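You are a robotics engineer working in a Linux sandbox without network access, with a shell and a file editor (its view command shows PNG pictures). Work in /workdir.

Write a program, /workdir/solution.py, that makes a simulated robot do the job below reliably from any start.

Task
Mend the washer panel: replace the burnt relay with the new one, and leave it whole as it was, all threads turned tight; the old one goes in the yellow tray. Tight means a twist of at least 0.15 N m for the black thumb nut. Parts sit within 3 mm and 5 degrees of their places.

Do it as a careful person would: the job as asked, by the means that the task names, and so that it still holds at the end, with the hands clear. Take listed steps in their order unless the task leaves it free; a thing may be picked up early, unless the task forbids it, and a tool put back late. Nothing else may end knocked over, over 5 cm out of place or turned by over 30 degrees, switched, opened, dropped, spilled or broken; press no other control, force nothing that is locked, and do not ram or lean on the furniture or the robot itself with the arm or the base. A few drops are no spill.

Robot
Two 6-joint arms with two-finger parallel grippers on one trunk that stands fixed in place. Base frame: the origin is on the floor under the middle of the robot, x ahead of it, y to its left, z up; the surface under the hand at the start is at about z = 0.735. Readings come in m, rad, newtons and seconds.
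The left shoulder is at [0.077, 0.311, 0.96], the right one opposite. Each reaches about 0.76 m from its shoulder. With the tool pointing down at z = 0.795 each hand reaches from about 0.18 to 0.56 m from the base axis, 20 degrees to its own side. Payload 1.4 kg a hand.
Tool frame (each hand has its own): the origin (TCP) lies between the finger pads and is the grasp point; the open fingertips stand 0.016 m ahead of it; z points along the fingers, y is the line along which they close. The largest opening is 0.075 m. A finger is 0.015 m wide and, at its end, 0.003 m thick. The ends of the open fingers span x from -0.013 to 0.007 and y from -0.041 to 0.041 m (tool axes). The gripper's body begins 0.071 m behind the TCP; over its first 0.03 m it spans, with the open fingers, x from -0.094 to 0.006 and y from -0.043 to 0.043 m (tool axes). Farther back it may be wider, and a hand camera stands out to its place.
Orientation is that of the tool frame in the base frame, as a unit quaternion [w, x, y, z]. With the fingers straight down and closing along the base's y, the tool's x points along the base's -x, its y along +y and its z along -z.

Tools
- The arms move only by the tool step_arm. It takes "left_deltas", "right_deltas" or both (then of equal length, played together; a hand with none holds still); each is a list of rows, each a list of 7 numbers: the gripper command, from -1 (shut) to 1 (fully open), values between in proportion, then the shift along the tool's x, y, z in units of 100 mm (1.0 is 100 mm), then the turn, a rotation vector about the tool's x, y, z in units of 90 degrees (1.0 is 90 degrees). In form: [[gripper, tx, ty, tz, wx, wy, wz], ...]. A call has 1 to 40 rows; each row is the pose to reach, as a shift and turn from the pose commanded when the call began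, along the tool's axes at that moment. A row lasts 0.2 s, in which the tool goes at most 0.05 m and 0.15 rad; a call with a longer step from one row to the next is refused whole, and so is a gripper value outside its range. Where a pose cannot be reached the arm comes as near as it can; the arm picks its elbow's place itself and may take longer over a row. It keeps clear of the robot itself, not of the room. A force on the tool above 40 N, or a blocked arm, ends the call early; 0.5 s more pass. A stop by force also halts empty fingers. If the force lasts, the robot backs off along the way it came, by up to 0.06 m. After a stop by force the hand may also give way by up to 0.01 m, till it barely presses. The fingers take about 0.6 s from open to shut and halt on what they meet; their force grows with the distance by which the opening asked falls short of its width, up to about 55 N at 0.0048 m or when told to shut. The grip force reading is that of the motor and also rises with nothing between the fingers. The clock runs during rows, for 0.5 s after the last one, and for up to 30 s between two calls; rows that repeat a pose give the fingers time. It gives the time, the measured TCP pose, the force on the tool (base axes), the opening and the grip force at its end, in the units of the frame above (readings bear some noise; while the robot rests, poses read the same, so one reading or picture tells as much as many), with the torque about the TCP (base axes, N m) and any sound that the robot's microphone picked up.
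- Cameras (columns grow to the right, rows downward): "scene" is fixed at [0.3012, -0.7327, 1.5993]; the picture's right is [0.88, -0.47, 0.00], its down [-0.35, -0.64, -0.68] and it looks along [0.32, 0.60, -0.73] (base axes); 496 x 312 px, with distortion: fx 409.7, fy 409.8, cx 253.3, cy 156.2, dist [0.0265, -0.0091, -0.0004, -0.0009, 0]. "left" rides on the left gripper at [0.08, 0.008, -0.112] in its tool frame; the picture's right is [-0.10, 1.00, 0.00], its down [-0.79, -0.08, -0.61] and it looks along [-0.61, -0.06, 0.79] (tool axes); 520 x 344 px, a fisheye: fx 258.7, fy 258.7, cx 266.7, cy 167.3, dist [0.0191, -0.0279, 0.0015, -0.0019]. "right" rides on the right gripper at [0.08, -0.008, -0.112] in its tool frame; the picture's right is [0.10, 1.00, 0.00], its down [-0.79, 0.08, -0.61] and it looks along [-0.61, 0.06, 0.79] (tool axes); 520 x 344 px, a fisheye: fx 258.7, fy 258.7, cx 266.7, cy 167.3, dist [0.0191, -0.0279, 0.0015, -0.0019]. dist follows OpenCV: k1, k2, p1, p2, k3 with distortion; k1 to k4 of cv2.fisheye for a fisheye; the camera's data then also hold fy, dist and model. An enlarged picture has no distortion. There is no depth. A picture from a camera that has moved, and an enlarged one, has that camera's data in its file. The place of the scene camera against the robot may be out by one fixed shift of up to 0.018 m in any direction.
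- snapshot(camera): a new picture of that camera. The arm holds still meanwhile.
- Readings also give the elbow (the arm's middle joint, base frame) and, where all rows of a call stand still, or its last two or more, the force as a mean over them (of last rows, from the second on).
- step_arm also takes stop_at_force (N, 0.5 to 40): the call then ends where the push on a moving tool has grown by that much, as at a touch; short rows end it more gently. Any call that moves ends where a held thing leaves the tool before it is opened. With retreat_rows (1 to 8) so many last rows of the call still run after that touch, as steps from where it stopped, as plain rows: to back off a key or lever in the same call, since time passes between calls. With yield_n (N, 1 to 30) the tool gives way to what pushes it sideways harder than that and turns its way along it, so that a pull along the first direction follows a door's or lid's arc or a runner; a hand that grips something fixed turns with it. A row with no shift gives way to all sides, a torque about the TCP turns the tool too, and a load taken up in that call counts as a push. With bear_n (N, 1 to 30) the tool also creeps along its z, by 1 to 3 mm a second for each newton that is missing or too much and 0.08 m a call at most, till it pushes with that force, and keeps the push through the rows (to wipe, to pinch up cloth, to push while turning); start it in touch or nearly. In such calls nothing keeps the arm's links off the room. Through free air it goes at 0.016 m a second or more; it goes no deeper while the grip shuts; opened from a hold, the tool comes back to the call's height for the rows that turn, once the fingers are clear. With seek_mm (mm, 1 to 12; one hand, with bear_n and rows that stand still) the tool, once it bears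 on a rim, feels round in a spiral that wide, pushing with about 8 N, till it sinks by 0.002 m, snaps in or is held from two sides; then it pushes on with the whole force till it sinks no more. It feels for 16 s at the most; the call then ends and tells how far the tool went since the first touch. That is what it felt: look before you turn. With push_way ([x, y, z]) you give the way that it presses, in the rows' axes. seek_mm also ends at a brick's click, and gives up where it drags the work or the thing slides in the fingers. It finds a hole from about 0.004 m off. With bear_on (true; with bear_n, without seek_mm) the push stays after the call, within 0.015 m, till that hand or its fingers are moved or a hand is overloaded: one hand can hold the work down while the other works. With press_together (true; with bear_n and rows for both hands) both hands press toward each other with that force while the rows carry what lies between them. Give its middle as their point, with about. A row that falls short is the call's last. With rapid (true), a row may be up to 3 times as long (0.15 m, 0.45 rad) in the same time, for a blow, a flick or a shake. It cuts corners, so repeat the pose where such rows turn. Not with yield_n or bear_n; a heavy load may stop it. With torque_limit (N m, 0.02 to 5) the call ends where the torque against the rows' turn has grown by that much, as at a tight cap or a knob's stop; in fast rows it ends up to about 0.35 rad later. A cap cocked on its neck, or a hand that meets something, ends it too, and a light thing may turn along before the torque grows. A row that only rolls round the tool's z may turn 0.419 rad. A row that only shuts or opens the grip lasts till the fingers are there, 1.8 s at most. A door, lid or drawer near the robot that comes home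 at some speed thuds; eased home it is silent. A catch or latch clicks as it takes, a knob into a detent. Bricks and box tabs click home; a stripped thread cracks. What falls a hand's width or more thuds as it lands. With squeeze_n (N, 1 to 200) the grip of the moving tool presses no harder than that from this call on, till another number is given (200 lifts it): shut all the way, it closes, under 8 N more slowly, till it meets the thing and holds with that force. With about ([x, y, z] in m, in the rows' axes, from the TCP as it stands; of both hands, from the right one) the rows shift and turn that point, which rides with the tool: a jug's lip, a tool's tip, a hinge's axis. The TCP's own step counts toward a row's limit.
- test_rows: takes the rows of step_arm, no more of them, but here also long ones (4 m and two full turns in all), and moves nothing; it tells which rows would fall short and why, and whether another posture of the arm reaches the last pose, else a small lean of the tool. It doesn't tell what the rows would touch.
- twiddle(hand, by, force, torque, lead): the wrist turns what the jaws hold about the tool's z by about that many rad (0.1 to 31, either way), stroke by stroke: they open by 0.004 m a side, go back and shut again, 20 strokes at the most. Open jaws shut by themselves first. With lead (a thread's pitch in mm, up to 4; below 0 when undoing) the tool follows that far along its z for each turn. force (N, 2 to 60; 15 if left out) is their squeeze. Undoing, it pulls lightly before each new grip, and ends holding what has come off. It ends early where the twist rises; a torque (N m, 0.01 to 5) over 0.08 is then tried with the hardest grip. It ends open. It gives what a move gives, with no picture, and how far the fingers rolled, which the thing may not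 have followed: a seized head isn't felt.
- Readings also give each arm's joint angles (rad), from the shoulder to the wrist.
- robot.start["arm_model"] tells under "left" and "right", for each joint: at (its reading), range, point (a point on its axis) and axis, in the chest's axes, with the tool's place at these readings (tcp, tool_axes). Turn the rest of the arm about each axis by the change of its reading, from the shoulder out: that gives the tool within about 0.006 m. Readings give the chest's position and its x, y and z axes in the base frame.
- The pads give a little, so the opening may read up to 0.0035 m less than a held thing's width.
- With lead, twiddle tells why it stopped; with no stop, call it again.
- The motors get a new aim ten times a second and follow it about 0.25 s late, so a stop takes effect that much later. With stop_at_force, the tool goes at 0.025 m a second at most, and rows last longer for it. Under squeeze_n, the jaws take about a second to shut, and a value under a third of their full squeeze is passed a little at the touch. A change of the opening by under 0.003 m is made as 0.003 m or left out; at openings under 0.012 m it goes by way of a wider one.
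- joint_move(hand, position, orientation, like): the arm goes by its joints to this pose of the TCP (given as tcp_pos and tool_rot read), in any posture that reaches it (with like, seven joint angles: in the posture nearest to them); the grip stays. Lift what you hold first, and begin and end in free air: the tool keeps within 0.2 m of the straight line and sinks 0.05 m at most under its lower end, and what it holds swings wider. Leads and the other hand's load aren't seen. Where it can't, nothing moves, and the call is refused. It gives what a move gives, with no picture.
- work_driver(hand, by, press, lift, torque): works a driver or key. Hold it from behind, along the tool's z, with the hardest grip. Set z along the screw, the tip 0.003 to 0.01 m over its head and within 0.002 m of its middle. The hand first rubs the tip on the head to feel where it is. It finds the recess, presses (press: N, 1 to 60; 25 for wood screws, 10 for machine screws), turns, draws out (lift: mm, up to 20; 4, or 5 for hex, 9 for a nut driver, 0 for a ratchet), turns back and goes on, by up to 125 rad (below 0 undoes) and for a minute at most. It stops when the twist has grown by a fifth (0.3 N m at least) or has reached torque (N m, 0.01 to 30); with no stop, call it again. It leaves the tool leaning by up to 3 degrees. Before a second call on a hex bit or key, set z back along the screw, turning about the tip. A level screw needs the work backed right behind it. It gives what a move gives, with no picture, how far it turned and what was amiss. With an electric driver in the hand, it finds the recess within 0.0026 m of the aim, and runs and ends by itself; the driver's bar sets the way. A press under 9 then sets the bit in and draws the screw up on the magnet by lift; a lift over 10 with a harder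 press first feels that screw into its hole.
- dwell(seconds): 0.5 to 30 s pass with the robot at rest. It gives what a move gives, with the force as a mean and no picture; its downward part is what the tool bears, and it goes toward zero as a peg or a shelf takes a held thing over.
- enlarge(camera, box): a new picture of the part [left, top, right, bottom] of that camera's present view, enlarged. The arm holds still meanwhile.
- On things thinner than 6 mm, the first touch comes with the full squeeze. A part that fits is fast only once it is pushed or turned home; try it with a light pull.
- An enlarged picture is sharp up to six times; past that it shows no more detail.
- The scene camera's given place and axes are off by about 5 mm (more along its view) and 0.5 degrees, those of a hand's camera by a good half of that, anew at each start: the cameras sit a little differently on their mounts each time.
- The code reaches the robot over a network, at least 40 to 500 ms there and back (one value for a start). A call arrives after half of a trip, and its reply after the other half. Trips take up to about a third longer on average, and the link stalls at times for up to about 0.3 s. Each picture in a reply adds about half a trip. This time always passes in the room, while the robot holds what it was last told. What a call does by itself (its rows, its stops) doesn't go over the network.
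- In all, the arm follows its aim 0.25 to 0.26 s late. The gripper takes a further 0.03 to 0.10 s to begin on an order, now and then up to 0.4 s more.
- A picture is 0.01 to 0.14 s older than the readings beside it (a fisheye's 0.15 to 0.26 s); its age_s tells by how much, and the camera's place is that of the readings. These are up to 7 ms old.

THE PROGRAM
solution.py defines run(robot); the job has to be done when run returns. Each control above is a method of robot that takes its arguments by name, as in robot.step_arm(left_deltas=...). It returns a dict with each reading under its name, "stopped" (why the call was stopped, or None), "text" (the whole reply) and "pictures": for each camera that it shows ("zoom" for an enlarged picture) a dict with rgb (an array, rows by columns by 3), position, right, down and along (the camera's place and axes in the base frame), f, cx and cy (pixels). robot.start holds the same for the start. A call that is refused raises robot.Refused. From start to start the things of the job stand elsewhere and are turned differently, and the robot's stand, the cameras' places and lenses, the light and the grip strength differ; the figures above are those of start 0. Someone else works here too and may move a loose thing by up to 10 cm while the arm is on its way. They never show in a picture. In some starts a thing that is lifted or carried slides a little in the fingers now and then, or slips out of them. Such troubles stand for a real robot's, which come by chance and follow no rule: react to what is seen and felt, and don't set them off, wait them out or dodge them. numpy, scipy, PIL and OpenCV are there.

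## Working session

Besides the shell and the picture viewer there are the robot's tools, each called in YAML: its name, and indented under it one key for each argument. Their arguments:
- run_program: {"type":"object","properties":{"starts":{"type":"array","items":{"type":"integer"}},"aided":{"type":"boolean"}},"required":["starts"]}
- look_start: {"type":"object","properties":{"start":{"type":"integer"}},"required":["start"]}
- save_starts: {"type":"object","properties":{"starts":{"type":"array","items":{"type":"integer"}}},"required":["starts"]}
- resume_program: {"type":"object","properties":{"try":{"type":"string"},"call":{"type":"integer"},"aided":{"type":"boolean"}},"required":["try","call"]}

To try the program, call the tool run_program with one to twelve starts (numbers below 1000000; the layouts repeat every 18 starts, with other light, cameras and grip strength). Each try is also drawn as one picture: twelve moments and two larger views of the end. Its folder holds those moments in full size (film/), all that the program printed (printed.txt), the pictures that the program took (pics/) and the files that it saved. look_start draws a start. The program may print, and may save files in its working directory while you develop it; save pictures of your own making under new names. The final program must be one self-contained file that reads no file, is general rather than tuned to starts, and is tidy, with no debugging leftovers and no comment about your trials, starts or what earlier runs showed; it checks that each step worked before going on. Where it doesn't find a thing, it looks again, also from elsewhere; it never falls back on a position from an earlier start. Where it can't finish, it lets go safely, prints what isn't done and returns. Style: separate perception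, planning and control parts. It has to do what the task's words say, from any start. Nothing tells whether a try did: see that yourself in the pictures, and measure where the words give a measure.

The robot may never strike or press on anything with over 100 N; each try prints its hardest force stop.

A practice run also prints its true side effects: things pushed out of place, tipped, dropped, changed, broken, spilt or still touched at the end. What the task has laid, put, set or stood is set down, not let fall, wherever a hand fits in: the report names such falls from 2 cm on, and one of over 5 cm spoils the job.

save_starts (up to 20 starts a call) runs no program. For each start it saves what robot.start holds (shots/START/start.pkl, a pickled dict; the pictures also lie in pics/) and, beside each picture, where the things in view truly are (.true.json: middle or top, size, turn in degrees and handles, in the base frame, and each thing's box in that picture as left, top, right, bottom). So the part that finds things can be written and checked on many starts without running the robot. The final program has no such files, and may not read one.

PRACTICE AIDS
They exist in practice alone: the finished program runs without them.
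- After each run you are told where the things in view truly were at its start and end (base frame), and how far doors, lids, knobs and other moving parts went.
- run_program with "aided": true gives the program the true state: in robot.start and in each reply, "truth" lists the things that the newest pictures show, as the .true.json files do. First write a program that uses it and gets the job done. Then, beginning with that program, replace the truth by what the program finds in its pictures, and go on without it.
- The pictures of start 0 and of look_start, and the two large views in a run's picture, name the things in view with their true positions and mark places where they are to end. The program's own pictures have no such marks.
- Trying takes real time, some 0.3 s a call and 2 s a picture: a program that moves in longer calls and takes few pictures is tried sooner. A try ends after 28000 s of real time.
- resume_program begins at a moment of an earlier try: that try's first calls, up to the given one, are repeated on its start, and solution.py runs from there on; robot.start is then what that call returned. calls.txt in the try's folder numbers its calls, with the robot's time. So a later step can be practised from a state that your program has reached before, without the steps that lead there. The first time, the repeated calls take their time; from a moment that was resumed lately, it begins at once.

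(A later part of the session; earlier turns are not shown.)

```bash
cd /workdir; cat src/h_work.py
```

```text
# ======================================================================================
# Control: skills
# ======================================================================================

HELD = np.array([3 * MM, 0.5 * MM, 2 * MM, 0.01, 0.02, 0.01])      # how a part may lie in the fingers
PULLS = [*[(force, 0.078) for force in (6, 10, 13, 16, 18, 20, 22, 24)],           # N, and m of give
         (26, 0.095), (29, 0.11), (32, 0.125)]
HOLDING_FORCE = 14               # N
NUT_OPENING = 0.042
WRIST_STIFFNESS = 8.3            # N m at the nut for each rad that the wrist's roll trails its command
FIRM_TWIST = 0.29                # N m


class Hands:
    """What the two hands can do with the parts."""

    def __init__(self, robot):
        self.left, self.right = Arm(robot, 'left'), Arm(robot, 'right')
        self.left.partner, self.right.partner = self.right, self.left
        self.scene = Scene([self.left, self.right])
        self.resting = []

    def held_by(self, arm):
        return next((part for part in self.scene.parts if part.hand is arm), None)

    # ---- getting about

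    def travel(self, arm, target, alone=True):
        """Go up, across and down, no higher than what stands on the way asks for."""
        if alone:
            self.rest(arm.partner)
        if arm in self.resting:
            self.resting.remove(arm)
        part = self.held_by(arm)
        lowest = TIP if part is None else part.pose[:3, 3]
        start, end = carry(arm.tool, lowest), carry(target, lowest)
        radius = 0.045 if part is None else 0.025 + part.size[1] / 2 * (part.size[1] > FULL_OPENING) + 0.015
        height = travel_height(arm.tool, target, lowest, radius, BOARD + self.scene.solids([part]))
        if np.linalg.norm((end - start)[:2]) < 0.012 and np.linalg.norm(gap(target, arm.tool)[3:]) < 0.2:
            height = 0.0
        path = arm.lift(height - start[2], 0.015) if start[2] < height - 3 * MM else []
        above = shifted(target, UP * (height - end[2])) if end[2] < height - 3 * MM else target
        try:
            path += arm.line(above, 0.03, path[-1] if path else None)
        except Trouble:
            path += arm.arc(above, path[-1] if path else arm.q)
        if not arm.follow(path if above is target else path + arm.line(target, 0.015, path[-1])):
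            raise Trouble(f'the {arm.side} hand was stopped on its way')

    def rest(self, arm):
        if arm not in self.resting:
            place = carry(arm.calibration.foot(), arm.chain.points[0] * [0, 1.1, 0] + [0.3, 0, 0])
            self.travel(arm, aimed([place[0], place[1], 0.17], 0, 10 * DEG), alone=False)
            self.resting.append(arm)

    @staticmethod
    def descend(arm, target, clearance):
        """Line up over a target and go straight down; False if it is too far off or the fingers land on something."""
        above = shifted(target, UP * clearance)
        if not arm.is_at(target, 0.012, np.inf) or np.linalg.norm(gap(target, arm.tool)[3:]) > 0.2:
            return False
        if not arm.is_at(target, 3 * MM, np.inf):
            arm.glide(above)
            arm.trim(above, TIP, 3 * MM, 5 * MM, tries=2)
        arm.glide(target)
        arm.trim(target, TIP, 1.2 * MM, tries=4)
        if arm.is_at(target):
            return True
        arm.relax()
        arm.rise(clearance + 0.015)
        return False

    # ---- finding

    def survey(self):
        """Find the board with each hand's camera."""
        for arm in (self.left, self.right):
            for x, y in ((0, 0.08), (0, 0), (0.06, 0.08), (-0.06, 0.08), (0, 0.2), (0, -0.08)):
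                place = np.array([x, arm.outward * y, 0.02])
                target = lookout(arm, place)
                if target is not None:
                    self.travel(arm, target)
                    self.scene.mount_camera(arm)
                    if self.scene.find_board(arm, place):
                        break
            else:
                raise Trouble('the panel was not found')

    def find(self, arm, part, place, radius=0.13):
        """Look for a part about a place, then round about it and with the other hand."""
        ring = [(0, 0), (-0.1, 0), (0.08, 0), (0, 0.14), (0, -0.14), (-0.12, 0.14), (-0.12, -0.14), (-0.2, 0)]
        for looker, (dx, dy) in itertools.product((arm, arm.partner), ring):
            aim = np.array([place[0] + dx, place[1] + dy, max(place[2], 0.01)])
            target = lookout(looker, aim, 0.15)
            if target is not None:
                if looker.load is None:
                    looker.width = FULL_OPENING
                self.travel(looker, target)
                if self.scene.spot(part, self.scene.look(looker, aim, (165,)), aim, radius):
                    return
        part.fallen = part.pose is not None
        raise Trouble(f'the {part.name} was not found')

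    def seek(self, arm, part):
        """Look for a part that has fallen."""
        self.scene.lose(part)
        self.find(arm, part, part.pose[:3, 3])

    def retrace(self, arm, part):
        """See whether a part that has slipped is in its seat; else look for it."""
        seat = self.scene.seat(part)
        target = lookout(arm, seat[:3, 3], 0.09)
        if part.standing and target is not None and np.linalg.norm(gap(part.pose, seat)[:2]) < 0.02:
            part.pose, part.fitted = seat, True
            self.travel(arm, target)
            offset = self.offset(arm, part)
            if offset is not None:
                part.pose = shifted(self.scene.seat(part), UP * offset[2])
                return
        self.seek(arm, part)

    def sight(self, arm, part):
        """Look closely at a part below the hand; the view if the part is there."""
        scene, centre = self.scene, part.pose[:3, 3] + UP * part.size[2] / 2
        view = scene.look(arm, centre, (150, 70) if part.fitted and part is not scene.fascia else (165,))
        return (view.placed if part.fitted else scene.spot(part, view, centre, 0.03)) and view

    def offset(self, arm, part):
        """How far a part on the panel is seen to be from its seat, as a nudge."""
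        for _ in range(3):
            view = self.sight(arm, part)
            offset = self.scene.offset(part, view) if view else None
            if offset is not None:
                return offset
            arm.glide(shifted(arm.tool, [0.006, 0, 0.012]))
        return None

    # ---- taking and setting down

    def reach_for(self, arm, part, goals, yaws, leans):
        """Bring the open fingers round a part; the grip, or None if none leads to a goal."""
        rest = part.rest
        for _ in range(6):
            grip = plan_grip(arm, part, goals(), yaws, BOARD + self.scene.solids([part]), leans)
            if grip is None:
                return None
            before, top = part.pose, part.size[2] - part.hold
            arm.width = grip.opening
            self.travel(arm, shifted(before @ grip.tool, UP * (top + 0.028)))
            seen = self.sight(arm, part)
            if not seen and not part.fitted:
                self.find(arm, part, before[:3, 3])
            if not np.allclose(part.rest, rest):
                raise Trouble(f'the {part.name} lies on another face')
            if seen and self.descend(arm, part.pose @ grip.tool, top + 0.014):
                return grip
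        raise Trouble(f'the {part.name} could not be approached')

    def close(self, arm, part, grip):
        """Shut the fingers on a part; True if they hold it."""
        arm.set_width(0, part.squeeze)
        if not grip.width - 0.0045 < arm.opening < grip.width + 0.003:
            arm.set_width(grip.opening)
            arm.rise(0.03)
            return False
        seen, meant = inverse(arm.tool) @ part.pose, inverse(grip.tool)
        part.pose = pose(rotation(gap(seen, meant)[3:] * [0, 1, 0]) @ meant[:3, :3], seen[:3, 3] * [1, 0, 1])
        part.hand, arm.load = arm, arm.opening
        return True

    def take(self, arms, part, goals, yaws=None, holds=None, leans=LEANS):
        """Take a part with the first of some hands that can bring it to a goal; that hand, or None.

        A push fit needs the other hand to hold the panel down at one of some places.
        """
        for arm in arms:
            for _ in range(4):
                grip = self.reach_for(arm, part, goals, yaws(arm) if yaws else None, leans)
                if grip is None:
                    break
                if self.pull_off(arm, part, grip, holds) if part.fast else self.close(arm, part, grip):
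                    return arm
                if part.fitted and not part.fast and self.offset(arm, part) is None:
                    self.seek(arm, part)
            else:
                raise Trouble(f'the {part.name} could not be taken')
        return None

    def lift_out(self, arm, part):
        """Draw a held part straight up out of its seat. If the panel is seen to come along, put it back."""
        start = arm.q
        for extra in (0.004, 0.012, 0.02):
            if part.where()[2, 3] < part.clear - 4 * MM:
                arm.rise(part.clear - part.where()[2, 3] + extra, 0.005)
        part.fitted = False
        placed = part is self.scene.fascia or any(self.check_hold(arm, part).placed for _ in range(2))
        if not placed or part.where()[2, 3] < part.mouth + 3 * MM:
            arm.follow([arm.q + (start - arm.q) * s for s in eased(8)], free=False)
            part.fitted = True
            self.let_go(arm, part, self.scene.seat(part))
            raise Trouble(f'the {part.name} does not come out')

    def let_go(self, arm, part, T=None):
        """Open the fingers and draw them off; the part is left upright, or at T."""
        here = part.where()
        arm.relax()
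        arm.set_width(min(FULL_OPENING, arm.opening + 0.016))
        part.hand = None
        part.pose = upright(here[:3, 3], yaw_of(here)) if T is None else T
        arm.rise(part.size[2] - part.hold + 0.018)

    def set_down(self, arm, part, goals):
        """Stand a held part at the first of some poses where nothing is in the way."""
        def within_reach(goal):
            tool = goal @ inverse(part.pose)
            return arm.reaches(tool) and arm.reaches(shifted(tool, HEAD_ROOM)) and hand_clear(tool, obstacles)

        obstacles = BOARD + self.scene.solids([part])
        for goal in itertools.islice(filter(within_reach, goals), 3):
            target = goal @ inverse(part.pose)
            self.travel(arm, shifted(target, UP * 0.012))
            if not arm.is_at(target, 0.02, 0.03):
                raise Trouble(f'something holds the {part.name} back')
            path = arm.line(shifted(target, -UP * 3 * MM), 0.006)
            push = arm.lead(path)[-1] + arm.bearing(path[-1], -2.5 * UP, TIP)
            arm.play([*arm.lead(path), push, push, push])
            if part.where()[2, 3] < goal[2, 3] + 0.008:
                here = part.where()
                return self.let_go(arm, part, upright([here[0, 3], here[1, 3], goal[2, 3]], yaw_of(here)))
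        raise Trouble(f'no place to set the {part.name} down')

    def recover(self):
        """After a mishap, draw both hands off the panel and look for what has slipped."""
        slipped = []
        for arm in (self.left, self.right):
            part = self.held_by(arm)
            if arm.emptied():
                part.pose, part.hand, arm.load = self.scene.seat(part) if part.fast else part.where(), None, None
                slipped += [(arm, part)] * (not part.fast)
            arm.relax()
            if part is not None and part.hand and part.fast:
                self.let_go(arm, part, self.scene.seat(part))
            elif arm not in self.resting:
                if arm.load is None and arm.opening > 0.01:
                    arm.set_width(min(FULL_OPENING, arm.opening + 0.008))
                if arm.tip[2] < 0.08:
                    arm.rise(0.03)
        for arm, part in slipped:
            arm.width = FULL_OPENING
            self.retrace(arm, part)

    def give_up(self):
        """Lower what the hands still hold onto whatever lies below, and let go."""
        for part in self.scene.parts:
            if part.hand:
                place = part.where()[:3, 3]
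                below = safe_height(place, place, 0.01, BOARD + self.scene.solids([part]))
                part.hand.dip(part.pose[:3, 3], max(place[2] - below, 0) + 3 * MM)
                self.let_go(part.hand, part)

    # ---- pulling off

    def hold_down(self, helper, places, puller, width):
        """Set the helper's shut fingers on the panel; the height of the place where they stand."""
        target = plan_helper(helper, places, puller, puller.q, width)
        helper.width = 0.0
        self.travel(helper, shifted(target, [0, 0.04 * helper.outward, 0.04]), alone=False)
        helper.glide(shifted(target, UP * 0.014))
        self.scene.look(helper, carry(target, TIP), (150,))
        helper.trim(shifted(target, UP * 0.008), TIP, 2 * MM, 3 * MM, 3)
        helper.glide(shifted(target, -UP * 3 * MM), 0.005, free=False)
        return carry(target, TIP)[2]

    def press(self, helper, height):
        """Press as hard as the robot allows. The links bend, so the fingers seem to sink in a little."""
        helper.relax()
        q = helper.q
        push = helper.bearing(q, plan_force(helper, q, TIP, -MOST_FORCE), TIP)
        if not any(helper.ramp(q + helper.sag + share * push, 12) for share in (1, 0.9, 0.8)) \
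                or helper.force[2] < HOLDING_FORCE or not -0.016 < helper.tip[2] - height < 0.004:
            raise Trouble('the panel is not held down')

    def release_hold(self, helper):
        helper.relax()
        helper.rise(0.02)
        helper.glide(shifted(helper.tool, [-0.01, 0.05 * helper.outward, 0.02]), 0.02)

    def pull(self, arm, height):
        """Pull harder and harder till the held part pops off."""
        q, last, arm.heard = arm.q, arm.tip[2], ''
        for force, give in PULLS:
            if arm.partner.force[2] < HOLDING_FORCE:
                arm.relax()
                self.press(arm.partner, height)
            arm.play([q + arm.sag + arm.bearing(q, plan_force(arm, q, TIP, force, give), TIP)] * 2)
            if arm.heard or arm.tip[2] > last + 5 * MM:
                break
            last = max(last, arm.tip[2])
        arm.settle()
        if not arm.heard_of('pop'):
            arm.ramp(q + arm.sag, 10)
        arm.relax()
        return arm.heard_of('pop')

    def pull_off(self, arm, part, grip, places):
        helper = arm.partner
        height = self.hold_down(helper, places, arm, grip.opening)
        arm.heard = ''
        try:
            self.press(helper, height)
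            if self.close(arm, part, grip) and not self.pull(arm, height):
                self.let_go(arm, part, self.scene.seat(part))
        finally:
            part.fast = not arm.heard_of('pop')
            self.release_hold(helper)
        return part.hand is arm

    # ---- fitting

    def check_hold(self, arm, part):
        """Look at the seat and at how the part lies in the fingers."""
        scene = self.scene
        view = scene.look(arm, part.where()[:3, 3], (150,) if part is scene.fascia else (150, 60))
        scene.refit(part, view, HELD)
        return view

    def watch(self, arm, part):
        """The fascia hides the housing from the hand that holds it, so the other hand looks."""
        watcher, side = arm.partner, arm.partner.outward
        if watcher in self.resting:
            self.travel(watcher, aimed([-0.075, 0.175 * side, 0.11], -0.35 * side, 15 * DEG), alone=False)
        view = self.scene.look(watcher, np.array([0, 0.06 * side, 0.035]), (130,))
        if view.placed:
            self.scene.refit(part, view, [1 * MM, 3 * MM, 1 * MM, 0.01, 0.003, 0.003])

    def look_over(self, arm, part):
        return self.watch(arm, part) if part is self.scene.fascia else self.check_hold(arm, part)

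    def line_up(self, arm, part, goal):
        """Hold a part just over its seat, from where the shoulder will dip it into the mouth."""
        def target(lowest, highest):
            way, over = arm.swing(part.pose[:3, 3]), np.clip(part.where()[2, 3] - part.mouth, lowest, highest)
            return shifted(at_height(goal(), part.mouth), way / way[2] * over) @ inverse(part.pose)

        self.check_hold(arm, part)
        if part is self.scene.fascia:
            self.watch(arm, part)
        arm.glide(target(4 * MM, 4 * MM), 0.006)
        self.look_over(arm, part)
        for _ in range(3):
            if arm.trim(target(2.5 * MM, 5 * MM), part.pose[:3, 3], 0.5 * MM, tries=4, spin=min(0.025, MM / part.size[1])):
                break

    def lower(self, arm, part, goal):
        """Let a part down into its seat, wriggling where it catches; True if it went in."""
        point, stalls, before = part.pose[:3, 3], 0, np.inf
        if part.where()[2, 3] > part.mouth:
            arm.dip(point, part.where()[2, 3] - part.mouth + 3 * MM)
        while part.where()[2, 3] > part.depth:
            stalls = stalls + 1 if before - part.where()[2, 3] < 1 * MM else 0
            if stalls > 6:
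                return False
            before = part.where()[2, 3]
            path = arm.line(at_height(goal, max(before - 0.007, part.depth - 0.003)) @ inverse(part.pose), 0.004)
            commands = list(arm.lead(path))
            if stalls:
                middle = np.r_[path[-1][0], commands[-1][1:3], path[-1][3:]]
                commands = [middle + arm.bearing(path[-1], (0.6 + 0.45 * stalls) * size * level(k * 0.9) - 1.5 * UP, point)
                            for k, size in enumerate([0.5, 1, 1, 1, 1, 1, 1, 1, 0.5, 0])]
            arm.play(commands + commands[-1:])
        return True

    def push_home(self, arm, part):
        """Push harder and harder till the part snaps in."""
        q, point = arm.q, part.pose[:3, 3]
        for wanted in range(6, 37, 3):
            if arm.heard_of('snap', 'click'):
                break
            arm.play([q + arm.sag + arm.bearing(q, plan_force(arm, q, point, -wanted), point)] * 2)
        arm.relax()
        return arm.heard_of('snap', 'click')

    def insert(self, arm, part):
        """Bring a held part through the mouth of its seat."""
        scene = self.scene
        self.travel(arm, at_height(scene.seat(part), part.clear) @ inverse(part.pose))
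        for dx, dy in ((0, 0), (0, 0), (1, 0), (-1, 0), (0, 1), (0, -1)):
            def goal():
                return shifted(scene.seat(part), np.array([dx, dy, 0]) * 1.2 * MM)

            self.line_up(arm, part, goal)
            arm.heard = ''
            for _ in range(3):
                if self.lower(arm, part, goal()):
                    self.look_over(arm, part)
                    if part.where()[2, 3] < part.depth + 0.7 * MM:
                        return
                else:
                    break
            arm.relax()
            arm.glide(at_height(goal(), part.mouth + 0.01) @ inverse(part.pose), free=False)
        raise Trouble(f'the {part.name} does not go into its seat')

    # ---- turning nuts

    def straddle(self, arm, nut, way):
        """Bring the open fingers round a nut on its stud; the joint path of a stroke, and its angle."""
        def centre():
            return self.scene.seat(nut)[:3, 3] + UP * nut.hold

        arm.width = NUT_OPENING
        for _ in range(4):
            T, swing = plan_stroke(arm, centre())
            self.travel(arm, shifted(upright(centre(), -way * swing) @ T, UP * 0.033))
            if self.sight(arm, nut) and self.descend(arm, upright(centre(), -way * swing) @ T, 0.024):
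                path = [arm.q]
                for s in np.r_[0, eased(10)]:
                    path.append(arm.joints_for(upright(centre(), way * swing * (2 * s - 1)) @ T, path[-1]))
                return np.array(path[1:]), 2 * swing
        raise Trouble(f'the {nut.name} could not be approached')

    def spin(self, arm, nut, turns, squeeze):
        """Turn a nut stroke by stroke, undoing it for turns above 0. The squeeze sets where the fingers slip."""
        path, angle = self.straddle(arm, nut, np.sign(turns))
        go, back, correction = arm.lead(path[1:], path[0]), arm.lead(path[-2::-1], path[-1]), np.zeros(6)
        for _ in range(int(np.ceil(abs(turns) * 2 * np.pi / angle))):
            done = arm.play([arm.command, *go, go[-1], go[-1], *(back + np.outer(eased(len(back)), correction))],
                            [0] * (len(go) + 2) + [NUT_OPENING] * (len(back) + 1), rapid=True, squeeze_n=squeeze)
            if not done or not arm.is_at(arm.calibration.forward(path[0])[0], 8 * MM, 7 * MM):
                raise Trouble(f'the fingers have strayed from the {nut.name}')
            correction += 0.5 * (path[0] - arm.q)

    def tighten(self, arm, nut):
        """With the fingers round a nut, twist it firmly; True if it stood the twist without turning on."""
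        arm.relax()
        arm.set_width(0, 48)
        q, T, centre, twist = arm.q, arm.tool, self.scene.seat(nut)[:3, 3], 0.0
        for angle in np.arange(0.03, 0.2, 0.015) if abs(arm.opening - nut.size[0]) < 0.005 else ():
            command = arm.lead([arm.joints_for(swivelled(T, centre, -angle))], q)[0]
            arm.play([command] * 3)
            twist = max(twist, (abs(command[5] - arm.q[5]) - arm.friction[5]) * WRIST_STIFFNESS)
            if twist > FIRM_TWIST:
                break
        arm.relax()
        arm.set_width(NUT_OPENING)
        if arm.heard_of('crack'):
            raise Trouble(f'the thread of the {nut.name} has stripped')
        return twist > 0.7 * FIRM_TWIST
```

```bash
cd /workdir; cat src/f_plan.py src/e_model.py
```

```text
# ======================================================================================
# Planning: poses, forces and clearance
# ======================================================================================

TIP = np.array([0.0, 0.0, 0.016])
LEANS = np.array([15, 20, 25, 30, 10, 36, 43, 50]) * DEG        # in the order of preference
STEEP_LEANS = np.array([45, -37]) * DEG                         # from one to the other, a lying part is tipped up
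TIPPING = np.array([82, 76]) * DEG                              # so far tipped, it rocks on onto its next face
HEAD_ROOM = 0.05 * UP
MAT_END = 0.315                  # m to either side within which parts may be set down
EASY_BEND = 0.85                 # rad; with a straighter elbow the hand is hard to place
MOST_BEND = 2.7                  # rad; with the elbow folded farther the hand comes near the robot itself
MOST_FORCE = 36.5                # N; past these three limits the robot takes the arm for blocked
MOST_GIVE = 0.135                # m by which a command lies beyond the tool
MOST_LAG = 0.162                 # rad by which the shoulder trails its command


def aimed(place, yaw, lean, toward=None, point=TIP):
    """The tool pointing down, turned by yaw, then leant to point toward a bearing, with its point at a place."""
    toward = yaw if toward is None else toward
    R = rotation(lean * level(toward - np.pi / 2)) @ rotation(UP * yaw) @ np.diag([-1.0, 1, -1])
    return pose(R, np.array(place) - R @ point)


def apart(one, other):
    """The least distance between two sets of balls."""
    return (np.linalg.norm(one[0][:, None] - other[0], axis=2) - one[1][:, None] - other[1]).min()


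def fingers_clear(T, opening, solids, margin):
    points = carry(T, np.vstack([solid.frame() for solid in gripper(opening)[2:]]))
    return points[:, 2].min() > margin and all(solid.distance(points).min() > margin for solid in solids)


def hand_clear(T, solids):
    """Whether the camera and the finger rail keep off the bench and what stands on it."""
    centres, radii = carry(T, JUTTING_BALLS[:, :3]), JUTTING_BALLS[:, 3]
    return (centres[:, 2] > radii).all() and all((solid.distance(centres) > radii + 0.004).all() for solid in solids)


def safe_height(start, end, radius, solids):
    """The top of what stands near a straight way."""
    low, high = np.minimum(start, end)[:2] - radius, np.maximum(start, end)[:2] + radius
    return max([0.0] + [solid.points[:, 2].max() for solid in solids
                        if (solid.points[:, :2].max(0) > low).all() and (solid.points[:, :2].min(0) < high).all()])


def travel_height(tool, target, point, radius, solids):
    """How high a point of the tool has to go for all within a radius of it, and the hand, to pass over the solids."""
    start, end = carry(tool, point), carry(target, point)
    heights = [safe_height(start, end, radius, solids)]
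    for *centre, size in JUTTING_BALLS:
        a, b = carry(tool, centre), carry(target, centre)
        heights.append(safe_height(a, b, size + 0.03, solids) + size - min(a[2] - start[2], b[2] - end[2]))
    return max(heights) + 0.02


def lookout(arm, place, distance=0.19):
    """A pose from which the camera has a place and its surroundings in view."""
    for nearer, lean in itertools.product((0, 0.04, 0.08, 0.14, -0.04, -0.08), np.array([10, 20, 30]) * DEG):
        yaw = arm.bearing_of(place)
        T = aimed(place - nearer * level(yaw), yaw / 2, lean, point=distance * UP)
        if arm.reaches(T):
            return T
    return None


class Grip:
    """The tool's pose in a part's frame, the part's width there, and the opening that goes round it."""

    def __init__(self, tool, width):
        self.tool, self.width = tool, width
        self.opening = min(FULL_OPENING, width + 0.018)


def plan_grip(arm, part, goals, yaws, obstacles, leans=LEANS):
    """The best grip that the arm can take where the part is and at one of the goals, or None.

    The hand leans only about the line along which it closes, so the part stays upright.
    """
    def bend(T, grip, margin):
        tool = T @ grip.tool
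        low = hand_clear(tool, obstacles) and arm.bend(tool)
        return low and fingers_clear(tool, grip.opening, obstacles, margin) and min(low, arm.bend(shifted(tool, HEAD_ROOM)))

    if yaws is None:
        turns = np.arange(4) * 90 * DEG if part.period else np.arange(-180, 180, 15) * DEG
        yaws = sorted(turns, key=lambda yaw: abs(wrap(yaw + yaw_of(part.pose) - arm.bearing_of(part.pose[:3, 3]))))
    offsets = (0, 0.015, 0.03) if part.size[1] > FULL_OPENING else (0,)
    for (margin, higher), yaw in itertools.product(np.array([(2, 0), (-1.5, 0), (-1.5, 3.5)]) * MM, yaws):
        width, best, mark = part.size[1] if abs(np.cos(yaw)) > 0.5 else part.size[0], None, -1.0
        for lean, offset in itertools.product(leans, offsets) if width < FULL_OPENING else ():
            grip = Grip(aimed((part.hold + higher) * UP - offset * level(yaw), yaw, lean), width)
            cost = 0.7 * abs(lean - leans[0]) + 7 * offset
            here = EASY_BEND - cost > mark and bend(part.pose, grip, margin)
            there = here and next(filter(None, (bend(T, grip, margin) for T in goals)), 0)
            if there and min(here, there, EASY_BEND) - cost > mark:
                best, mark = grip, min(here, there, EASY_BEND) - cost
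        if best is not None:
            return best
    return None


def plan_stroke(arm, centre):
    """The tool's pose about a nut's centre in mid stroke, and how far it can swing to either side."""
    best, mark = None, -1.0
    for swing, lean in itertools.product(np.array([75, 62, 50, 35]) * DEG, LEANS[:4]):
        T = aimed(np.zeros(3), arm.bearing_of(centre), lean)
        bend = min(arm.bend(upright(centre + rise * UP, angle) @ T) for angle in (-swing, 0, swing) for rise in (0, 0.03))
        worth = min(bend, EASY_BEND) - 0.5 * lean + 0.35 * swing
        if bend and worth > mark:
            best, mark = (T, swing), worth
    if best is None:
        raise Trouble('no way to turn the nut')
    return best


def plan_force(arm, q, point, wanted, give=MOST_GIVE):
    """A force with up to the wanted upward part (below 0: downward) that the soft arm can exert.

    Slanting it toward the line from the shoulder takes load off the joints, so it is
    slanted as little as will do.
    """
    T, J = arm.calibration.forward(q)
    bearing, best = arm.bearing_of(T[:3, 3]), np.zeros(3)
    for slant, share in [(0, 0), *itertools.product((0.08, 0.16, 0.24, 0.32, 0.4), (0, 0.5, 1))]:
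        way = np.sign(wanted) * (UP - slant * level(share * bearing))
        lag = arm.bearing(q, way, point)
        force = way * min(abs(wanted), give / np.linalg.norm(J[:3] @ lag), MOST_LAG / abs(lag[1]),
                          MOST_FORCE / np.linalg.norm(way))
        if abs(force[2]) > abs(best[2]) + 0.3:
            best = force
    return best


def plan_helper(helper, places, puller, q_pull, width):
    """The pose in which the helper's shut fingers hold the panel down best beside the pulling hand."""
    pull = plan_force(puller, q_pull, TIP, MOST_FORCE)
    sprung = [puller.calibration.balls(q_pull + puller.bearing(q_pull, pull * s, TIP), width) for s in (0, 0.3, 0.6, 1)]
    side, best, mark = puller.outward, None, 0.0
    for place, yaw, lean, toward in itertools.product(places, (-40, -15, 15), (8, 15, 22, 29), (0, 30, 60)):
        bearing = helper.bearing_of(place)
        T = aimed(place, bearing + side * yaw * DEG, lean * DEG, bearing + side * toward * DEG)
        q = helper.solve(T)
        if q is None or not helper.reaches(shifted(T, 0.02 * UP)):
            continue
        push = plan_force(helper, q, TIP, -MOST_FORCE)
        worth = (-push[2] - 0.3 * abs(push[1]) - 0.1 * abs(push[0])) * (0.135 + side * place[1])
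        if worth > mark:
            room = min(apart(helper.calibration.balls(q, 0), balls) for balls in sprung)
            aim_room = apart(helper.calibration.balls(q + helper.bearing(q, push, TIP), 0), sprung[0])
            worth *= np.interp(min(room, aim_room), [0.007, 0.0139, 0.014], [0, 0.6, 1])
            if worth > mark:
                best, mark = T, worth
    if best is None:
        raise Trouble('no room for a second hand on the panel')
    return best


def free_spots(part, place, yaws, others):
    """Poses, nearest to a place first, at which a part has level room for itself and the fingers."""
    spots, outline = [], np.vstack([solid.frame() for solid in part.solids])
    for dx, dy in sorted(itertools.product((0, -0.04, -0.08, -0.14), (0, 0.03, -0.03, 0.06, -0.06, 0.1, -0.1)),
                         key=lambda shift: np.hypot(2 * shift[0], shift[1])):
        centre = np.array([place[0] + dx, place[1] + dy, 0])
        height = safe_height(centre, centre, 0, others)
        for yaw in yaws if height < 0.01 and abs(centre[1]) < MAT_END else ():
            T = upright(centre + UP * height, yaw)
            points = carry(T, outline)
            if safe_height(points.min(0), points.max(0), 0.022, others) == height:
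                spots.append(T)
    return spots
# ======================================================================================
# Planning: arm kinematics and their calibration
# ======================================================================================

JOINTS = [0, 1, 3, 4, 5, 6]          # the six that move, among the seven read


class Chain:
    """The arm as its motors read it, in the robot's base frame."""

    def __init__(self, start, side):
        model, chest = start['arm_model'][side], np.array(start['chest position'])
        self.rest = np.array(model['at'])[JOINTS]
        self.limits = np.array(model['range'])[JOINTS]
        self.points = np.array(model['point'])[JOINTS] + chest
        axes = np.array(model['axis'])[JOINTS]
        self.axes = axes / np.linalg.norm(axes, axis=1)[:, None]
        self.skews = [skew(axis) for axis in self.axes]
        self.tool = pose(squared(np.array(model['tool_axes']).T), np.array(model['tcp']) + chest)

    def links(self, q):
        """The tool's pose, a point on each joint's axis, and the axes."""
        R, t, points, axes = np.eye(3), np.zeros(3), [], []
        for point, axis, K, angle in zip(self.points, self.axes, self.skews, q - self.rest):
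            points.append(R @ point + t)
            axes.append(R @ axis)
            turn = np.eye(3) + np.sin(angle) * K + (1 - np.cos(angle)) * K @ K
            t = t + R @ (point - turn @ point)
            R = R @ turn
        return pose(R, t) @ self.tool, np.array(points), np.array(axes)

    def forward(self, q):
        """The tool's pose and the Jacobian."""
        T, points, axes = self.links(q)
        return T, np.vstack([np.cross(axes, T[:3, 3] - points).T, axes.T])


def solve_joints(forward, target, q):
    """Joint angles near q that give the target pose, or None."""
    q = np.array(q, float)
    for _ in range(25):
        T, J = forward(q)
        error = gap(target, T)
        if np.abs(error).max() < 1e-5:
            return q
        change = np.linalg.solve(J.T @ J + 1e-6 * np.eye(6), J.T @ error)
        q += change * min(1, 0.4 / np.abs(change).max())
    return None


class Calibration:
    """Kalman filter for where the tool truly is in the board's frame.

    The state holds the joints' offsets, the shift and turn of the arm's foot, the play of
    each joint, and a local remainder that is forgotten as the arm moves on.
    """
    OFFSET, FOOT, PLAY, LOCAL = (slice(6 * k, 6 * k + 6) for k in range(4))
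    LOCAL_SPREAD = np.array([0.8 * MM] * 3 + [0.004] * 3)
    PLAY_WIDTH = np.array([0.004, 0.002, 0.002, 0.002, 0.002, 0.002])

    def __init__(self, chain, base, q):
        self.chain, self.base, self.q = chain, base, q
        self.slack = np.zeros(6)
        self.state = np.zeros(24)
        self.state[self.PLAY] = [-0.003, 0, 0, 0, -0.001, -0.001]
        self.spread = np.diag(np.r_[[0.02, 0.02, 0.02, 0.05, 0.05, 0.06], [0.03, 0.03, 0.015], [0.01, 0.01, 0.05],
                                    [0.002] * 6, self.LOCAL_SPREAD] ** 2)

    def follow(self, q):
        """Take note that the motors have gone to q."""
        self.slack = np.clip(self.slack + (q - self.q) / self.PLAY_WIDTH, -1, 1)
        kept = np.ones(24)
        kept[self.LOCAL] = np.exp(-np.linalg.norm((q - self.q) * [3, 3, 3, 2, 2, 1]))
        self.state *= kept
        self.spread *= np.outer(kept, kept)
        self.spread[self.LOCAL, self.LOCAL] += np.diag(self.LOCAL_SPREAD ** 2 * (1.02 - kept[-1] ** 2))
        self.q = q

    def loosen(self):
        """Allow that the board has been shifted."""
        self.spread[self.FOOT, self.FOOT] += np.diag([0.005, 0.005, 0, 0, 0, 0.01]) ** 2

    def forward(self, q):
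        x = self.state
        T, J = self.chain.forward(q + x[self.OFFSET] + x[self.PLAY] * self.slack)
        base = self.foot()
        return nudged(base @ T, x[self.LOCAL]), np.vstack([base[:3, :3] @ J[:3], base[:3, :3] @ J[3:]])

    def foot(self):
        """The robot's base frame in the board's."""
        return twist(self.state[self.FOOT]) @ self.base

    def balls(self, q, opening):
        """Centres and radii of balls that cover the hand and the forearm."""
        T, points, axes = self.chain.links(q + self.state[self.OFFSET])
        fingers = [(x, side * (y + opening / 2 / MM), z, r) for x, y, z, r in FINGER_BALLS for side in (-1, 1)]
        hand = np.array(fingers + BODY_BALLS) * MM
        motor = axes[4] * np.sign(axes[4] @ (points[4] - points[5]))
        arm = [points[4] - 0.02 * motor, points[4] + 0.025 * motor, points[3] - 0.02 * axes[3], points[3] + 0.02 * axes[3],
               *[points[3] + s * (points[2] - points[3]) for s in (0.2, 0.4, 0.6)]]
        centres = carry(self.foot(), np.vstack([carry(T, hand[:, :3]), arm]))
        return centres, np.r_[hand[:, 3], [0.036] * len(arm)]

    def _sensitivity(self):
        T, J = self.forward(self.q)
        foot = np.eye(6)
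        foot[:3, 3:] = -skew(T[:3, 3])
        return T, np.hstack([J, foot, J * self.slack, np.eye(6)])

    def doubt(self):
        """How far off the tool's place and its turn may be."""
        _, H = self._sensitivity()
        variance = np.diag(H @ self.spread @ H.T)
        return np.sqrt(variance[:3].max()), np.sqrt(variance[3:].max())

    def learn(self, seen, spread):
        """Take in a seen tool pose with its covariance, in the board's axes."""
        before = self.state.copy()
        for _ in range(3):
            T, H = self._sensitivity()
            gain = self.spread @ H.T @ np.linalg.inv(H @ self.spread @ H.T + spread)
            self.state = before + gain @ (gap(seen, T) + H @ (self.state - before))
        self.spread -= gain @ H @ self.spread
        self.spread = (self.spread + self.spread.T) / 2
```

```bash
cd /workdir; cat src/g_arm.py; head -90 runs/044_start216/dev.txt
```

```text
# ======================================================================================
# Control: one arm
# ======================================================================================

ROUGH_BOARD = np.array([0.5, 0.0, 0.735])                        # in the robot's base frame
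FRAME_TOP, FRAME_FRONT, TRUNK_FRONT = 0.86, 0.17, 0.11           # how far the robot's own body reaches, with a margin
STIFFNESS = np.array([80.0, 80.0, 80.0, 10.0, 10.0, 10.0])       # N m per rad of each joint


class Arm:
    """Moves by joint commands that make up for the joints' friction and softness."""

    def __init__(self, robot, side):
        self.robot, self.side = robot, side
        self.outward = 1 if side == 'left' else -1
        self.chain = Chain(robot.start, side)
        self.calibration = self.partner = None
        self.friction = np.array([0.006, 0.026, 0.016, 0.010, 0.011, 0.011])     # rad of command
        self.sag = np.zeros(6)
        self.width = FULL_OPENING
        self.load, self.heard = None, ''
        self.read(robot.start)
        self.command = self.q.copy()
        self.calibration = Calibration(self.chain, pose(None, -ROUGH_BOARD), self.q)
        self.camera_data = robot.start['pictures'][side]
        self.mount = inverse(camera_pose(self.camera_data)) @ self.chain.forward(self.q)[0]

    def read(self, reply):
        self.reading = {name: reply[f'{self.side}_{key}']
                        for name, key in (('position', 'tcp_pos'), ('orientation', 'tool_rot'), ('like', 'joint angles'))}
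        q = np.array(self.reading['like'])[JOINTS]
        T, J = self.chain.forward(q)
        miss = np.array(self.reading['position']) - T[:3, 3]
        self.q = q + J[:3].T @ np.linalg.solve(J[:3] @ J[:3].T + 0.02 * np.eye(3), miss)
        self.opening = reply[f'{self.side}_opening']
        self.force = np.array(reply[f'{self.side}_ft_force'])
        self.heard += str(reply.get('heard', ''))
        if self.calibration:
            self.calibration.follow(self.q)

    def take_in(self, reply):
        """Read a reply for both arms; False if the call was stopped, which ends the push of both."""
        self.read(reply)
        self.partner.read(reply)
        if reply['stopped']:
            self.command, self.partner.command = self.q.copy(), self.partner.q.copy()
        if self.emptied():
            raise Trouble(f'the {self.side} hand has lost what it held')
        return not reply['stopped']

    def emptied(self):
        return self.load is not None and self.opening < self.load - 0.007

    def heard_of(self, *sounds):
        return any(sound in self.heard for sound in sounds)

    @property
    def tool(self):
        return self.calibration.forward(self.q)[0]

    @property
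    def tip(self):
        return carry(self.tool, TIP)

    def is_at(self, target, sideways=6 * MM, height=5.5 * MM):
        error = self.tip - carry(target, TIP)
        return np.linalg.norm(error[:2]) < sideways and abs(error[2]) < height

    def bearing_of(self, place):
        """The way from the shoulder to a place."""
        way = place - carry(self.calibration.foot(), self.chain.points[0])
        return np.arctan2(way[1], way[0])

    def solve(self, target):
        """Joint angles, well within their limits, for a pose of the tool, or None."""
        bearing = self.bearing_of(target[:3, 3])
        roll = wrap(bearing - np.arctan2(-target[0, 1], target[1, 1]))
        q = solve_joints(self.calibration.forward, target, [-bearing, 0.6, 1.3, 1.0, np.pi / 2, roll])
        return q if q is not None and self.within_limits(q, 0.15) and self.clear_of_robot(q) else None

    def clear_of_robot(self, q):
        centres, radii = self.calibration.balls(q, FULL_OPENING)
        x, _, z = carry(inverse(self.calibration.foot()), centres).T - radii
        return q[2] < MOST_BEND and (x > np.where(z < FRAME_TOP, FRAME_FRONT, TRUNK_FRONT)).all()

    def reaches(self, target):
        return self.solve(target) is not None

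    def bend(self, target):
        """How far the elbow is bent with the tool at a pose; 0 if that is out of reach."""
        q = self.solve(target)
        return 0.0 if q is None else q[2]

    def joints_for(self, target, near=None):
        q = solve_joints(self.calibration.forward, target, self.q if near is None else near)
        if q is None or not self.within_limits(q, 0.02):
            raise Trouble(f'the {self.side} hand cannot reach {target[:3, 3].round(3)}')
        return q

    def within_limits(self, q, margin):
        low, high = self.chain.limits.T
        return bool((q > low + margin).all() and (q < high - margin).all() and q[2] > 0.3 + margin)

    def play(self, commands, widths=None, **options):
        """Send joint commands as rows, adding rows where a step would be too long."""
        widths = [self.width] * len(commands) if widths is None else widths
        low, high = self.chain.limits.T
        low = np.maximum(low + 0.005, [-9, -9, 0.3, -9, -9, -9])
        steps, last = [], self.command
        for q, width in zip(commands, widths):
            q = np.clip(q, low, high - 0.005)
            move = gap(self.chain.forward(q)[0], self.chain.forward(last)[0])
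            count = int(max(np.linalg.norm(move[:3]) / 0.044, np.linalg.norm(move[3:]) / 0.14) / (3 if options.get('rapid') else 1)) + 1
            steps += [(last + (q - last) * (k + 1) / count, width) for k in range(count)]
            last = q
        for first in range(0, len(steps), 40):
            origin, rows = inverse(self.chain.forward(self.command)[0]), []
            for q, width in steps[first:first + 40]:
                row = origin @ self.chain.forward(q)[0]
                rows.append([float(v) for v in (np.clip(2 * width / FULL_OPENING - 1, -1, 1), *row[:3, 3] * 10,
                                                *turn_of(row[:3, :3]) / (np.pi / 2))])
            reply = self.robot.step_arm(**{f'{self.side}_deltas': rows}, **options)
            self.command, self.width = q, width
            if not self.take_in(reply):
                return False
            if any('out of reach' in key for key in reply):
                self.restart()
                return False
        return True

    def restart(self):
        """Make the measured pose the commanded one, whatever the command was; False if that is refused."""
        try:
            reply = self.robot.joint_move(hand=self.side, **self.reading)
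        except self.robot.Refused:
            return False
        self.command = self.q.copy()
        self.take_in(reply)
        return True

    def settle(self):
        for _ in range(5):
            before = self.q
            self.take_in(self.robot.dwell(seconds=0.5))
            if np.abs(self.q - before).max() < 0.004:
                break

    def lead(self, path, start=None):
        """Commands that run ahead of a joint path by the friction of the joints that move."""
        moves = np.diff([self.q if start is None else start, *path], axis=0)
        return np.array(path) + self.sag + self.friction * np.clip(moves / 0.0004, -1, 1)

    def follow(self, path, free=True):
        """Go along a joint path and come to rest at its end, or give False. A move in free air teaches the friction."""
        before, commands = self.q, self.lead(path)
        end, ahead = path[-1], commands[-1] - path[-1] - self.sag
        arrived = self.play([*commands, commands[-1], commands[-1], end + self.sag + 0.3 * ahead])
        if arrived and free:
            last = end - (path[-8] if len(path) >= 8 else before)
            sliding = (np.abs(ahead) > 0.99 * self.friction) & (last * np.sign(ahead) > 0.015)
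            miss = sliding * np.clip(end - self.q, -0.008, 0.008)
            self.friction = np.maximum(self.friction + 0.15 * miss * np.sign(ahead), 0.002)
            self.sag += 0.15 * miss
        return arrived

    def line(self, target, pace=0.01, start=None):
        """The joint path of a straight move of the tool, easing in and out."""
        path = [self.q if start is None else start]
        here = self.calibration.forward(path[0])[0]
        move = gap(target, here)
        for s in eased(int(1.5 * max(np.linalg.norm(move[:3]) / pace, np.linalg.norm(move[3:]) / (4 * pace))) + 2):
            path.append(self.joints_for(nudged(here, move * s), path[-1]))
        return path[1:]

    def arc(self, target, start, pace=0.03):
        """The path of a move that is straight in the joints."""
        end = self.solve(target)
        if end is None:
            raise Trouble(f'the {self.side} hand cannot reach {target[:3, 3].round(3)}')
        way = np.linalg.norm(target[:3, 3] - self.calibration.forward(start)[0][:3, 3])
        return [start + (end - start) * s for s in eased(int(1.5 * max(way, np.abs(end - start).max() / 3) / pace) + 2)]

    def lift(self, height, pace=0.01):
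        """The path straight up, or that of the shoulder alone where the arm would be overstretched."""
        try:
            return self.line(shifted(self.tool, UP * height), pace)
        except Trouble:
            return [self.q + np.eye(6)[1] * height / self.swing(TIP)[2] * s for s in eased(6)]

    def rise(self, height, pace=0.01):
        self.follow(self.lift(height, pace), free=False)

    def glide(self, target, pace=0.01, free=True):
        self.follow(self.line(target, pace), free)

    def trim(self, target, point, tolerance, height=1.5 * MM, tries=6, spin=0.025):
        """Bring a point of the tool to its place in the target by short pushes on single joints."""
        goal, boost = carry(target, point), np.zeros(6)
        for _ in range(tries):
            T, J = self.calibration.forward(self.q)
            J = np.vstack([J[:3] - skew(T[:3, :3] @ point) @ J[3:], J[3:]])
            error = np.r_[goal - carry(T, point), gap(target, T)[3:]]
            flat, turn = np.linalg.norm(error[:2]), np.linalg.norm(error[3:])
            if flat < tolerance and abs(error[2]) < height and turn < 0.025 and abs(error[5]) < spin:
                return True
            coarse = flat > 3 * MM or abs(error[2]) > height or turn > 0.025
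            used = np.array([coarse] * 3 + [True] * 3)
            weight = np.array([1, 1, 0.7 * coarse, 0.05, 0.05, 0.05])
            A = J * weight[:, None] * used
            wanted = np.linalg.solve(A.T @ A + 0.02 ** 2 * np.eye(6), A.T @ (error * weight))
            way = np.sign(wanted) * (np.abs(wanted) > [0.002, 0.002, 0.003, 0.0009, 0.0012, spin / 3])
            before, push = self.q, np.abs(way) * wanted + way * (self.friction + boost)
            self.play([before + self.sag + push * s for s in (0.6, 1, 1, 1, 0.3)])
            stuck = (way != 0) & ((self.q - before) * way < 0.3 * np.abs(wanted))
            boost = np.where(stuck, boost + 0.002, 0.0)
        return False

    def swing(self, point):
        """How a point of the tool moves for each radian of the shoulder's lift."""
        T, J = self.calibration.forward(self.q)
        return J[:3, 1] + np.cross(J[3:, 1], T[:3, :3] @ point)

    def dip(self, point, depth):
        """Lower a point of the tool by the shoulder alone, so that no other joint's friction leads it astray."""
        move = np.eye(6)[1] * depth / -self.swing(point)[2]
        commands = self.lead([self.q + move * s for s in (0.3, 0.6, 0.85, 1)])
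        self.play([*commands, commands[-1]])

    def set_width(self, width, squeeze=None):
        self.load = None
        self.play([self.command], [width], **({} if squeeze is None else {'squeeze_n': squeeze}))

    def ramp(self, command, rows):
        return self.play([self.command + (command - self.command) * s for s in eased(rows)])

    def relax(self):
        """Take all push off the motors."""
        lag = np.abs(self.command - self.q).max()
        if lag < 0.1 or not self.restart():
            self.ramp(self.q + self.sag, 2 + int(lag / 0.05))

    def bearing(self, q, force, point, torque=(0, 0, 0)):
        """How far the commands must lie beyond q for the tool to exert a force at a point of its own."""
        T, J = self.calibration.forward(q)
        return J.T @ np.r_[force, np.cross(T[:3, :3] @ point, force) + torque] / STIFFNESS

    def picture(self, aim, half):
        """An enlarged picture about a point in the camera's frame; half is its half width in px."""
        data = self.camera_data
        off = np.hypot(aim[0], aim[1]) + 1e-9
        centre = np.array([data['cx'], data['cy']]) + data['f'] * np.arctan2(off, aim[2]) * aim[:2] / off
        centre = np.clip(centre, half, np.array(data['rgb'].shape[1::-1]) - half)
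        frame = [int(v) for v in (*(centre - half), *(centre + half))]
        return Picture(self.robot.enlarge(camera=self.side, box=frame)['pictures']['zoom'])


def eased(count):
    s = np.arange(1, count + 1) / count
    return s * s * (3 - 2 * s)


###### 0 find the panel and the parts
  mount left True [-2.7 -0.4 -0.6  0.2 -0.  -0. ]
  [5] look l n=360 s=0.93 [  8.1 -12.7  -2.6  36.4  57.3  44.5] 
  mount right True [-0.4 -1.2  2.2  0.5 -0.  -2.7]
  [10] look r n=330 s=0.94 [ -4.1   9.1  -0.9 -31.2  -9.3 -21.8] 
  [13] look r n=193 s=0.93 [-5.9 -0.5  1.9  7.4  0.  -3.5] 
     spot tray True (array([  40.7, -213.8,    8.3]), -56) true ([39.0, -214.0, 9.0], 124.0, 0)
  [18] look l n=336 s=0.96 [-2.1 -1.5  1.6 -3.   0.8  1.8] 
     spot new relay True (array([ 11.3, 251.1,  15.3]), 147) true ([11.0, 250.0, 14.0], 147.0, 0)
== checkpoint 1 call 19 t=35.9
###### 1 stand the new relay on its pins
== checkpoint 2 call 19 t=35.9
###### 2 pull the knob off
  [24] look r n=826 s=1.00 [ 1.9 -0.9 -0.3 -2.4  7.8  0.3] 
  [30] look l n=482 s=0.93 [ 5.   2.9 -1.5  5.6 -0.9 -2.3] 
     trim True 2 [-3.9 -2.7 -3.8] -> [ 1.7 -0.6  2.5] [ -7. -13.   8.]
 [35] press   o 0.0 F [-5.8  3.  25.3]
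 [36] close knob True o 0.0309 [  0.3 -66.4  45. ] ([0.0, -66.0, 45.0], 0.0, 0)
   [45] step_arm: None {'heard': 'pop'}
 [48] pull  True o 0.0309
  [54] look r n=390 s=0.96 [-1.4 -0.1 -1.  -3.9  2.9  1.1] 
     refit knob n=395 s=0.84 [0.  0.  1.3 0.7 1.8 0.1] at [ 12.7 -45.7 141.4]
 [54] lift_out knob  o 0.0309 [ 12.7 -45.7 141.4] ([12.0, -46.0, 140.0], 1.0, 9)
 [60] let_go knob  o 0.0471 [-128.2 -186.5    0. ] ([-128.0, -186.0, 0.0], 0.0, 0)
== checkpoint 3 call 60 t=107.4
###### 3 undo the right nut
  [64] look r n=498 s=0.94 [ 0.3  0.7 -0.1  2.5  0.5  1.4] 
     trim True 2 [-1.4  0.8 -1.5] -> [-0.7  0.1 -1.1] [-9. -0.  4.]
 [84] spin right nut  o 0.0417 [   0.2 -122.    45. ] ([0.0, -123.0, 51.0], -2.0, 0)
  [88] look r n=510 s=0.95 [ 0.3  0.4 -0.9  1.6 -1.   1. ] 
     offset right nut [  0.1   0.3   7.5 -21.9  -1.3   0. ] s=0.86 ([0.0, -123.0, 51.0], -2.0, 0)
  [92] look r n=691 s=0.92 [-0.2 -0.8 -0.1 -1.8  3.4 -0.3] 
 [94] close right nut True o 0.0237 [   0.3 -122.7   51. ] ([0.0, -123.0, 51.0], 0.0, 0)
  [98] look r n=543 s=0.91 [-0.6  0.  -0.  -1.1  3.1  1.3] 
     refit right nut n=130 s=0.98 [ -0.2  -0.1   1.3   1.4 -13.8   0. ] at [  -3.  -123.4   69. ]
 [98] lift_out right nut  o 0.0237 [  -3.  -123.4   69. ] ([-2.0, -124.0, 67.0], 0.0, 1)
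 [103] let_go right nut  o 0.0396 [-129.3 -245.9    0. ] ([-128.0, -245.0, 0.0], 0.0, 0)
== checkpoint 4 call 103 t=252.7
###### 4 undo the left nut
  [108] look l n=607 s=0.91 [ 0.3  1.2 -0.9  1.2  0.2 -4. ] 
     trim True 1 [ 3.  -1.2  4.2] -> [ 1.4 -0.6  3.9] [-2. -5. -5.]
 [128] spin left nut  o 0.0423 [  0.2 121.5  45. ] ([1.0, 121.0, 51.0], 7.0, 0)
  [132] look l n=561 s=0.90 [ 0.  -1.2 -1.6  0.1  1.4 -4.7] [ 0.1 -0.6 -0.8 -0.4 -1.3  1.8]
     offset left nut [ -0.    0.1   7.1 -15.1  -6.7  -0. ] s=0.88 ([1.0, 121.0, 51.0], 7.0, 0)
  [136] look l n=820 s=0.88 [ 0.7  0.   0.5 -2.6  0.2 -1. ] [ 0.  -0.2 -1.7 -0.5 -1.1 -0.1]
     trim True 1 [-0.4  0.1 -1.6] -> [-0.5 -0.  -1.4] [ 1.  3. -1.]
 [139] close left nut True o 0.0237 [  0.3 122.   51. ] ([1.0, 121.0, 51.0], 7.0, 0)
  [143] look l n=719 s=0.85 [ 0.1  0.1 -0.8 -1.9  1.6 -0.9] 
     refit left nut n=125 s=0.98 [ -0.3   0.2   1.7  -2.5 -13.7   0.3] at [ -2.3 123.2  66.2]
 [143] lift_out left nut  o 0.0237 [ -2.3 123.2  66.2] ([-2.0, 122.0, 65.0], 7.0, 1)
 [148] let_go left nut  o 0.0399 [-128.4  181.8    0. ] ([-126.0, 181.0, 0.0], 7.0, 0)
== checkpoint 5 call 148 t=403.5
###### 5 lift the fascia off
  [152] look r n=237 s=0.96 [ 0.7 -0.3 -0.6 -4.3  0.6  3.3] 
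     trim True 2 [-1.5  1.3 -1.7] -> [-0.2  0.2 -1.4] [-6. -0.  2.]
 [157] close fascia True o 0.0576 [ 0.1  0.1 21. ] ([0.0, -1.0, 21.0], 0.0, 0)
 [158] lift_out fascia  o 0.0576 [-2.  -0.6 64.9] ([-2.0, -2.0, 64.0], 0.0, 1)
 [163] let_go fascia  o 0.0738 [-140.6   -0.6    0. ] ([-138.0, -3.0, 0.0], 0.0, 0)
== checkpoint 6 call 163 t=440.1
###### 6 lift the hood off
  [168] look l n=1067 s=0.95 [-0.1 -0.1  0.1  0.3 -2.5 -0.4] 
 [171] close hood True o 0.0327 [ 0.  81.8 17. ] ([1.0, 81.0, 16.0], 0.0, 0)
  [176] look l n=831 s=0.93 [ 0.  -0.5 -0.  -0.3 -0.5 -0.1] 
     refit hood n=403 s=0.97 [ 0.9 -0.2 -0.7 -3.  -6.3 -0.2] at [-3.3 83.2 49.8]
 [176] lift_out hood  o 0.0327 [-3.3 83.2 49.8] ([-3.0, 83.0, 50.0], 0.0, 2)
 [181] let_go hood  o 0.0486 [-126.3  239.6    0. ] ([-124.0, 239.0, -0.0], 0.0, 0)
== checkpoint 7 call 181 t=479.5
###### 7 pull the burnt relay out
  [185] look l n=1209 s=0.95 [-0.2  0.  -0.2  0.5  0.  -0.9] 
     trim True 2 [-1.7  0.1 -1.1] -> [ 0.4  0.3 -0.8] [ 5. -4. -1.]
  [193] look r n=508 s=0.95 [-0.4  0.2 -1.1 -4.3 -3.9  0.9] 
     trim True 2 [ 0.8  0.7 -4.7] -> [0.2 0.7 1.1] [ 4. -0.  2.]
 [198] press   o 0.0 F [-9.2 -1.2 25.2]
 [199] close burnt relay True o 0.0198 [-0.1 81.6 19. ] ([0.0, 81.0, 20.0], 0.0, 0)
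   [203] step_arm: None {'heard': 'pop'}
 [205] pull  True o 0.0198
  [211] look l n=960 s=0.99 [ 0.1  0.4 -0.6 -0.2  2.5  2.6] 
     refit burnt relay n=110 s=0.88 [ 0.7 -0.2 -0.2  3.1  1.5 -0.5] at [27.7 68.2 59.6]
 [211] lift_out burnt relay  o 0.0198 [27.7 68.2 59.6] ([26.0, 69.0, 60.0], 0.0, 7)
 [217] let_go burnt relay  o 0.0357 [-62.8  -9.2   9. ] ([-62.0, -8.0, 8.0], -1.0, 0)
== checkpoint 8 call 217 t=541.1
###### 8 put the burnt relay in the tray
  [221] look r n=314 s=0.94 [-0.3  0.3  0.1  0.5 -4.2  0.8] 
     spot burnt relay True (array([-63.8,  -7.8,  11.4]), 0) true ([-62.0, -8.0, 8.0], -1.0, 0)
 [224] close burnt relay True o 0.0198 [-63.8  -6.9  11.4] ([-62.0, -8.0, 10.0], 0.0, 0)
  [227] look r n=190 s=0.97 [-0.8  0.  -0.1  2.8 -0.9 -1.5] 
     spot tray True (array([  39.8, -214.1,    9. ]), -56) true ([39.0, -214.0, 9.0], 124.0, 0)
 [233] let_go burnt relay  o 0.0357 [  39.3 -214.    12. ] ([42.0, -212.0, 12.0], 0.0, 0)
  [235] look r n=185 s=0.97 [-0.5 -0.3 -0.8  0.6  0.1 -0.2] 
     spot burnt relay True (array([  41.3, -212.4,   14.1]), 0) true ([42.0, -212.0, 12.0], 0.0, 0)
```

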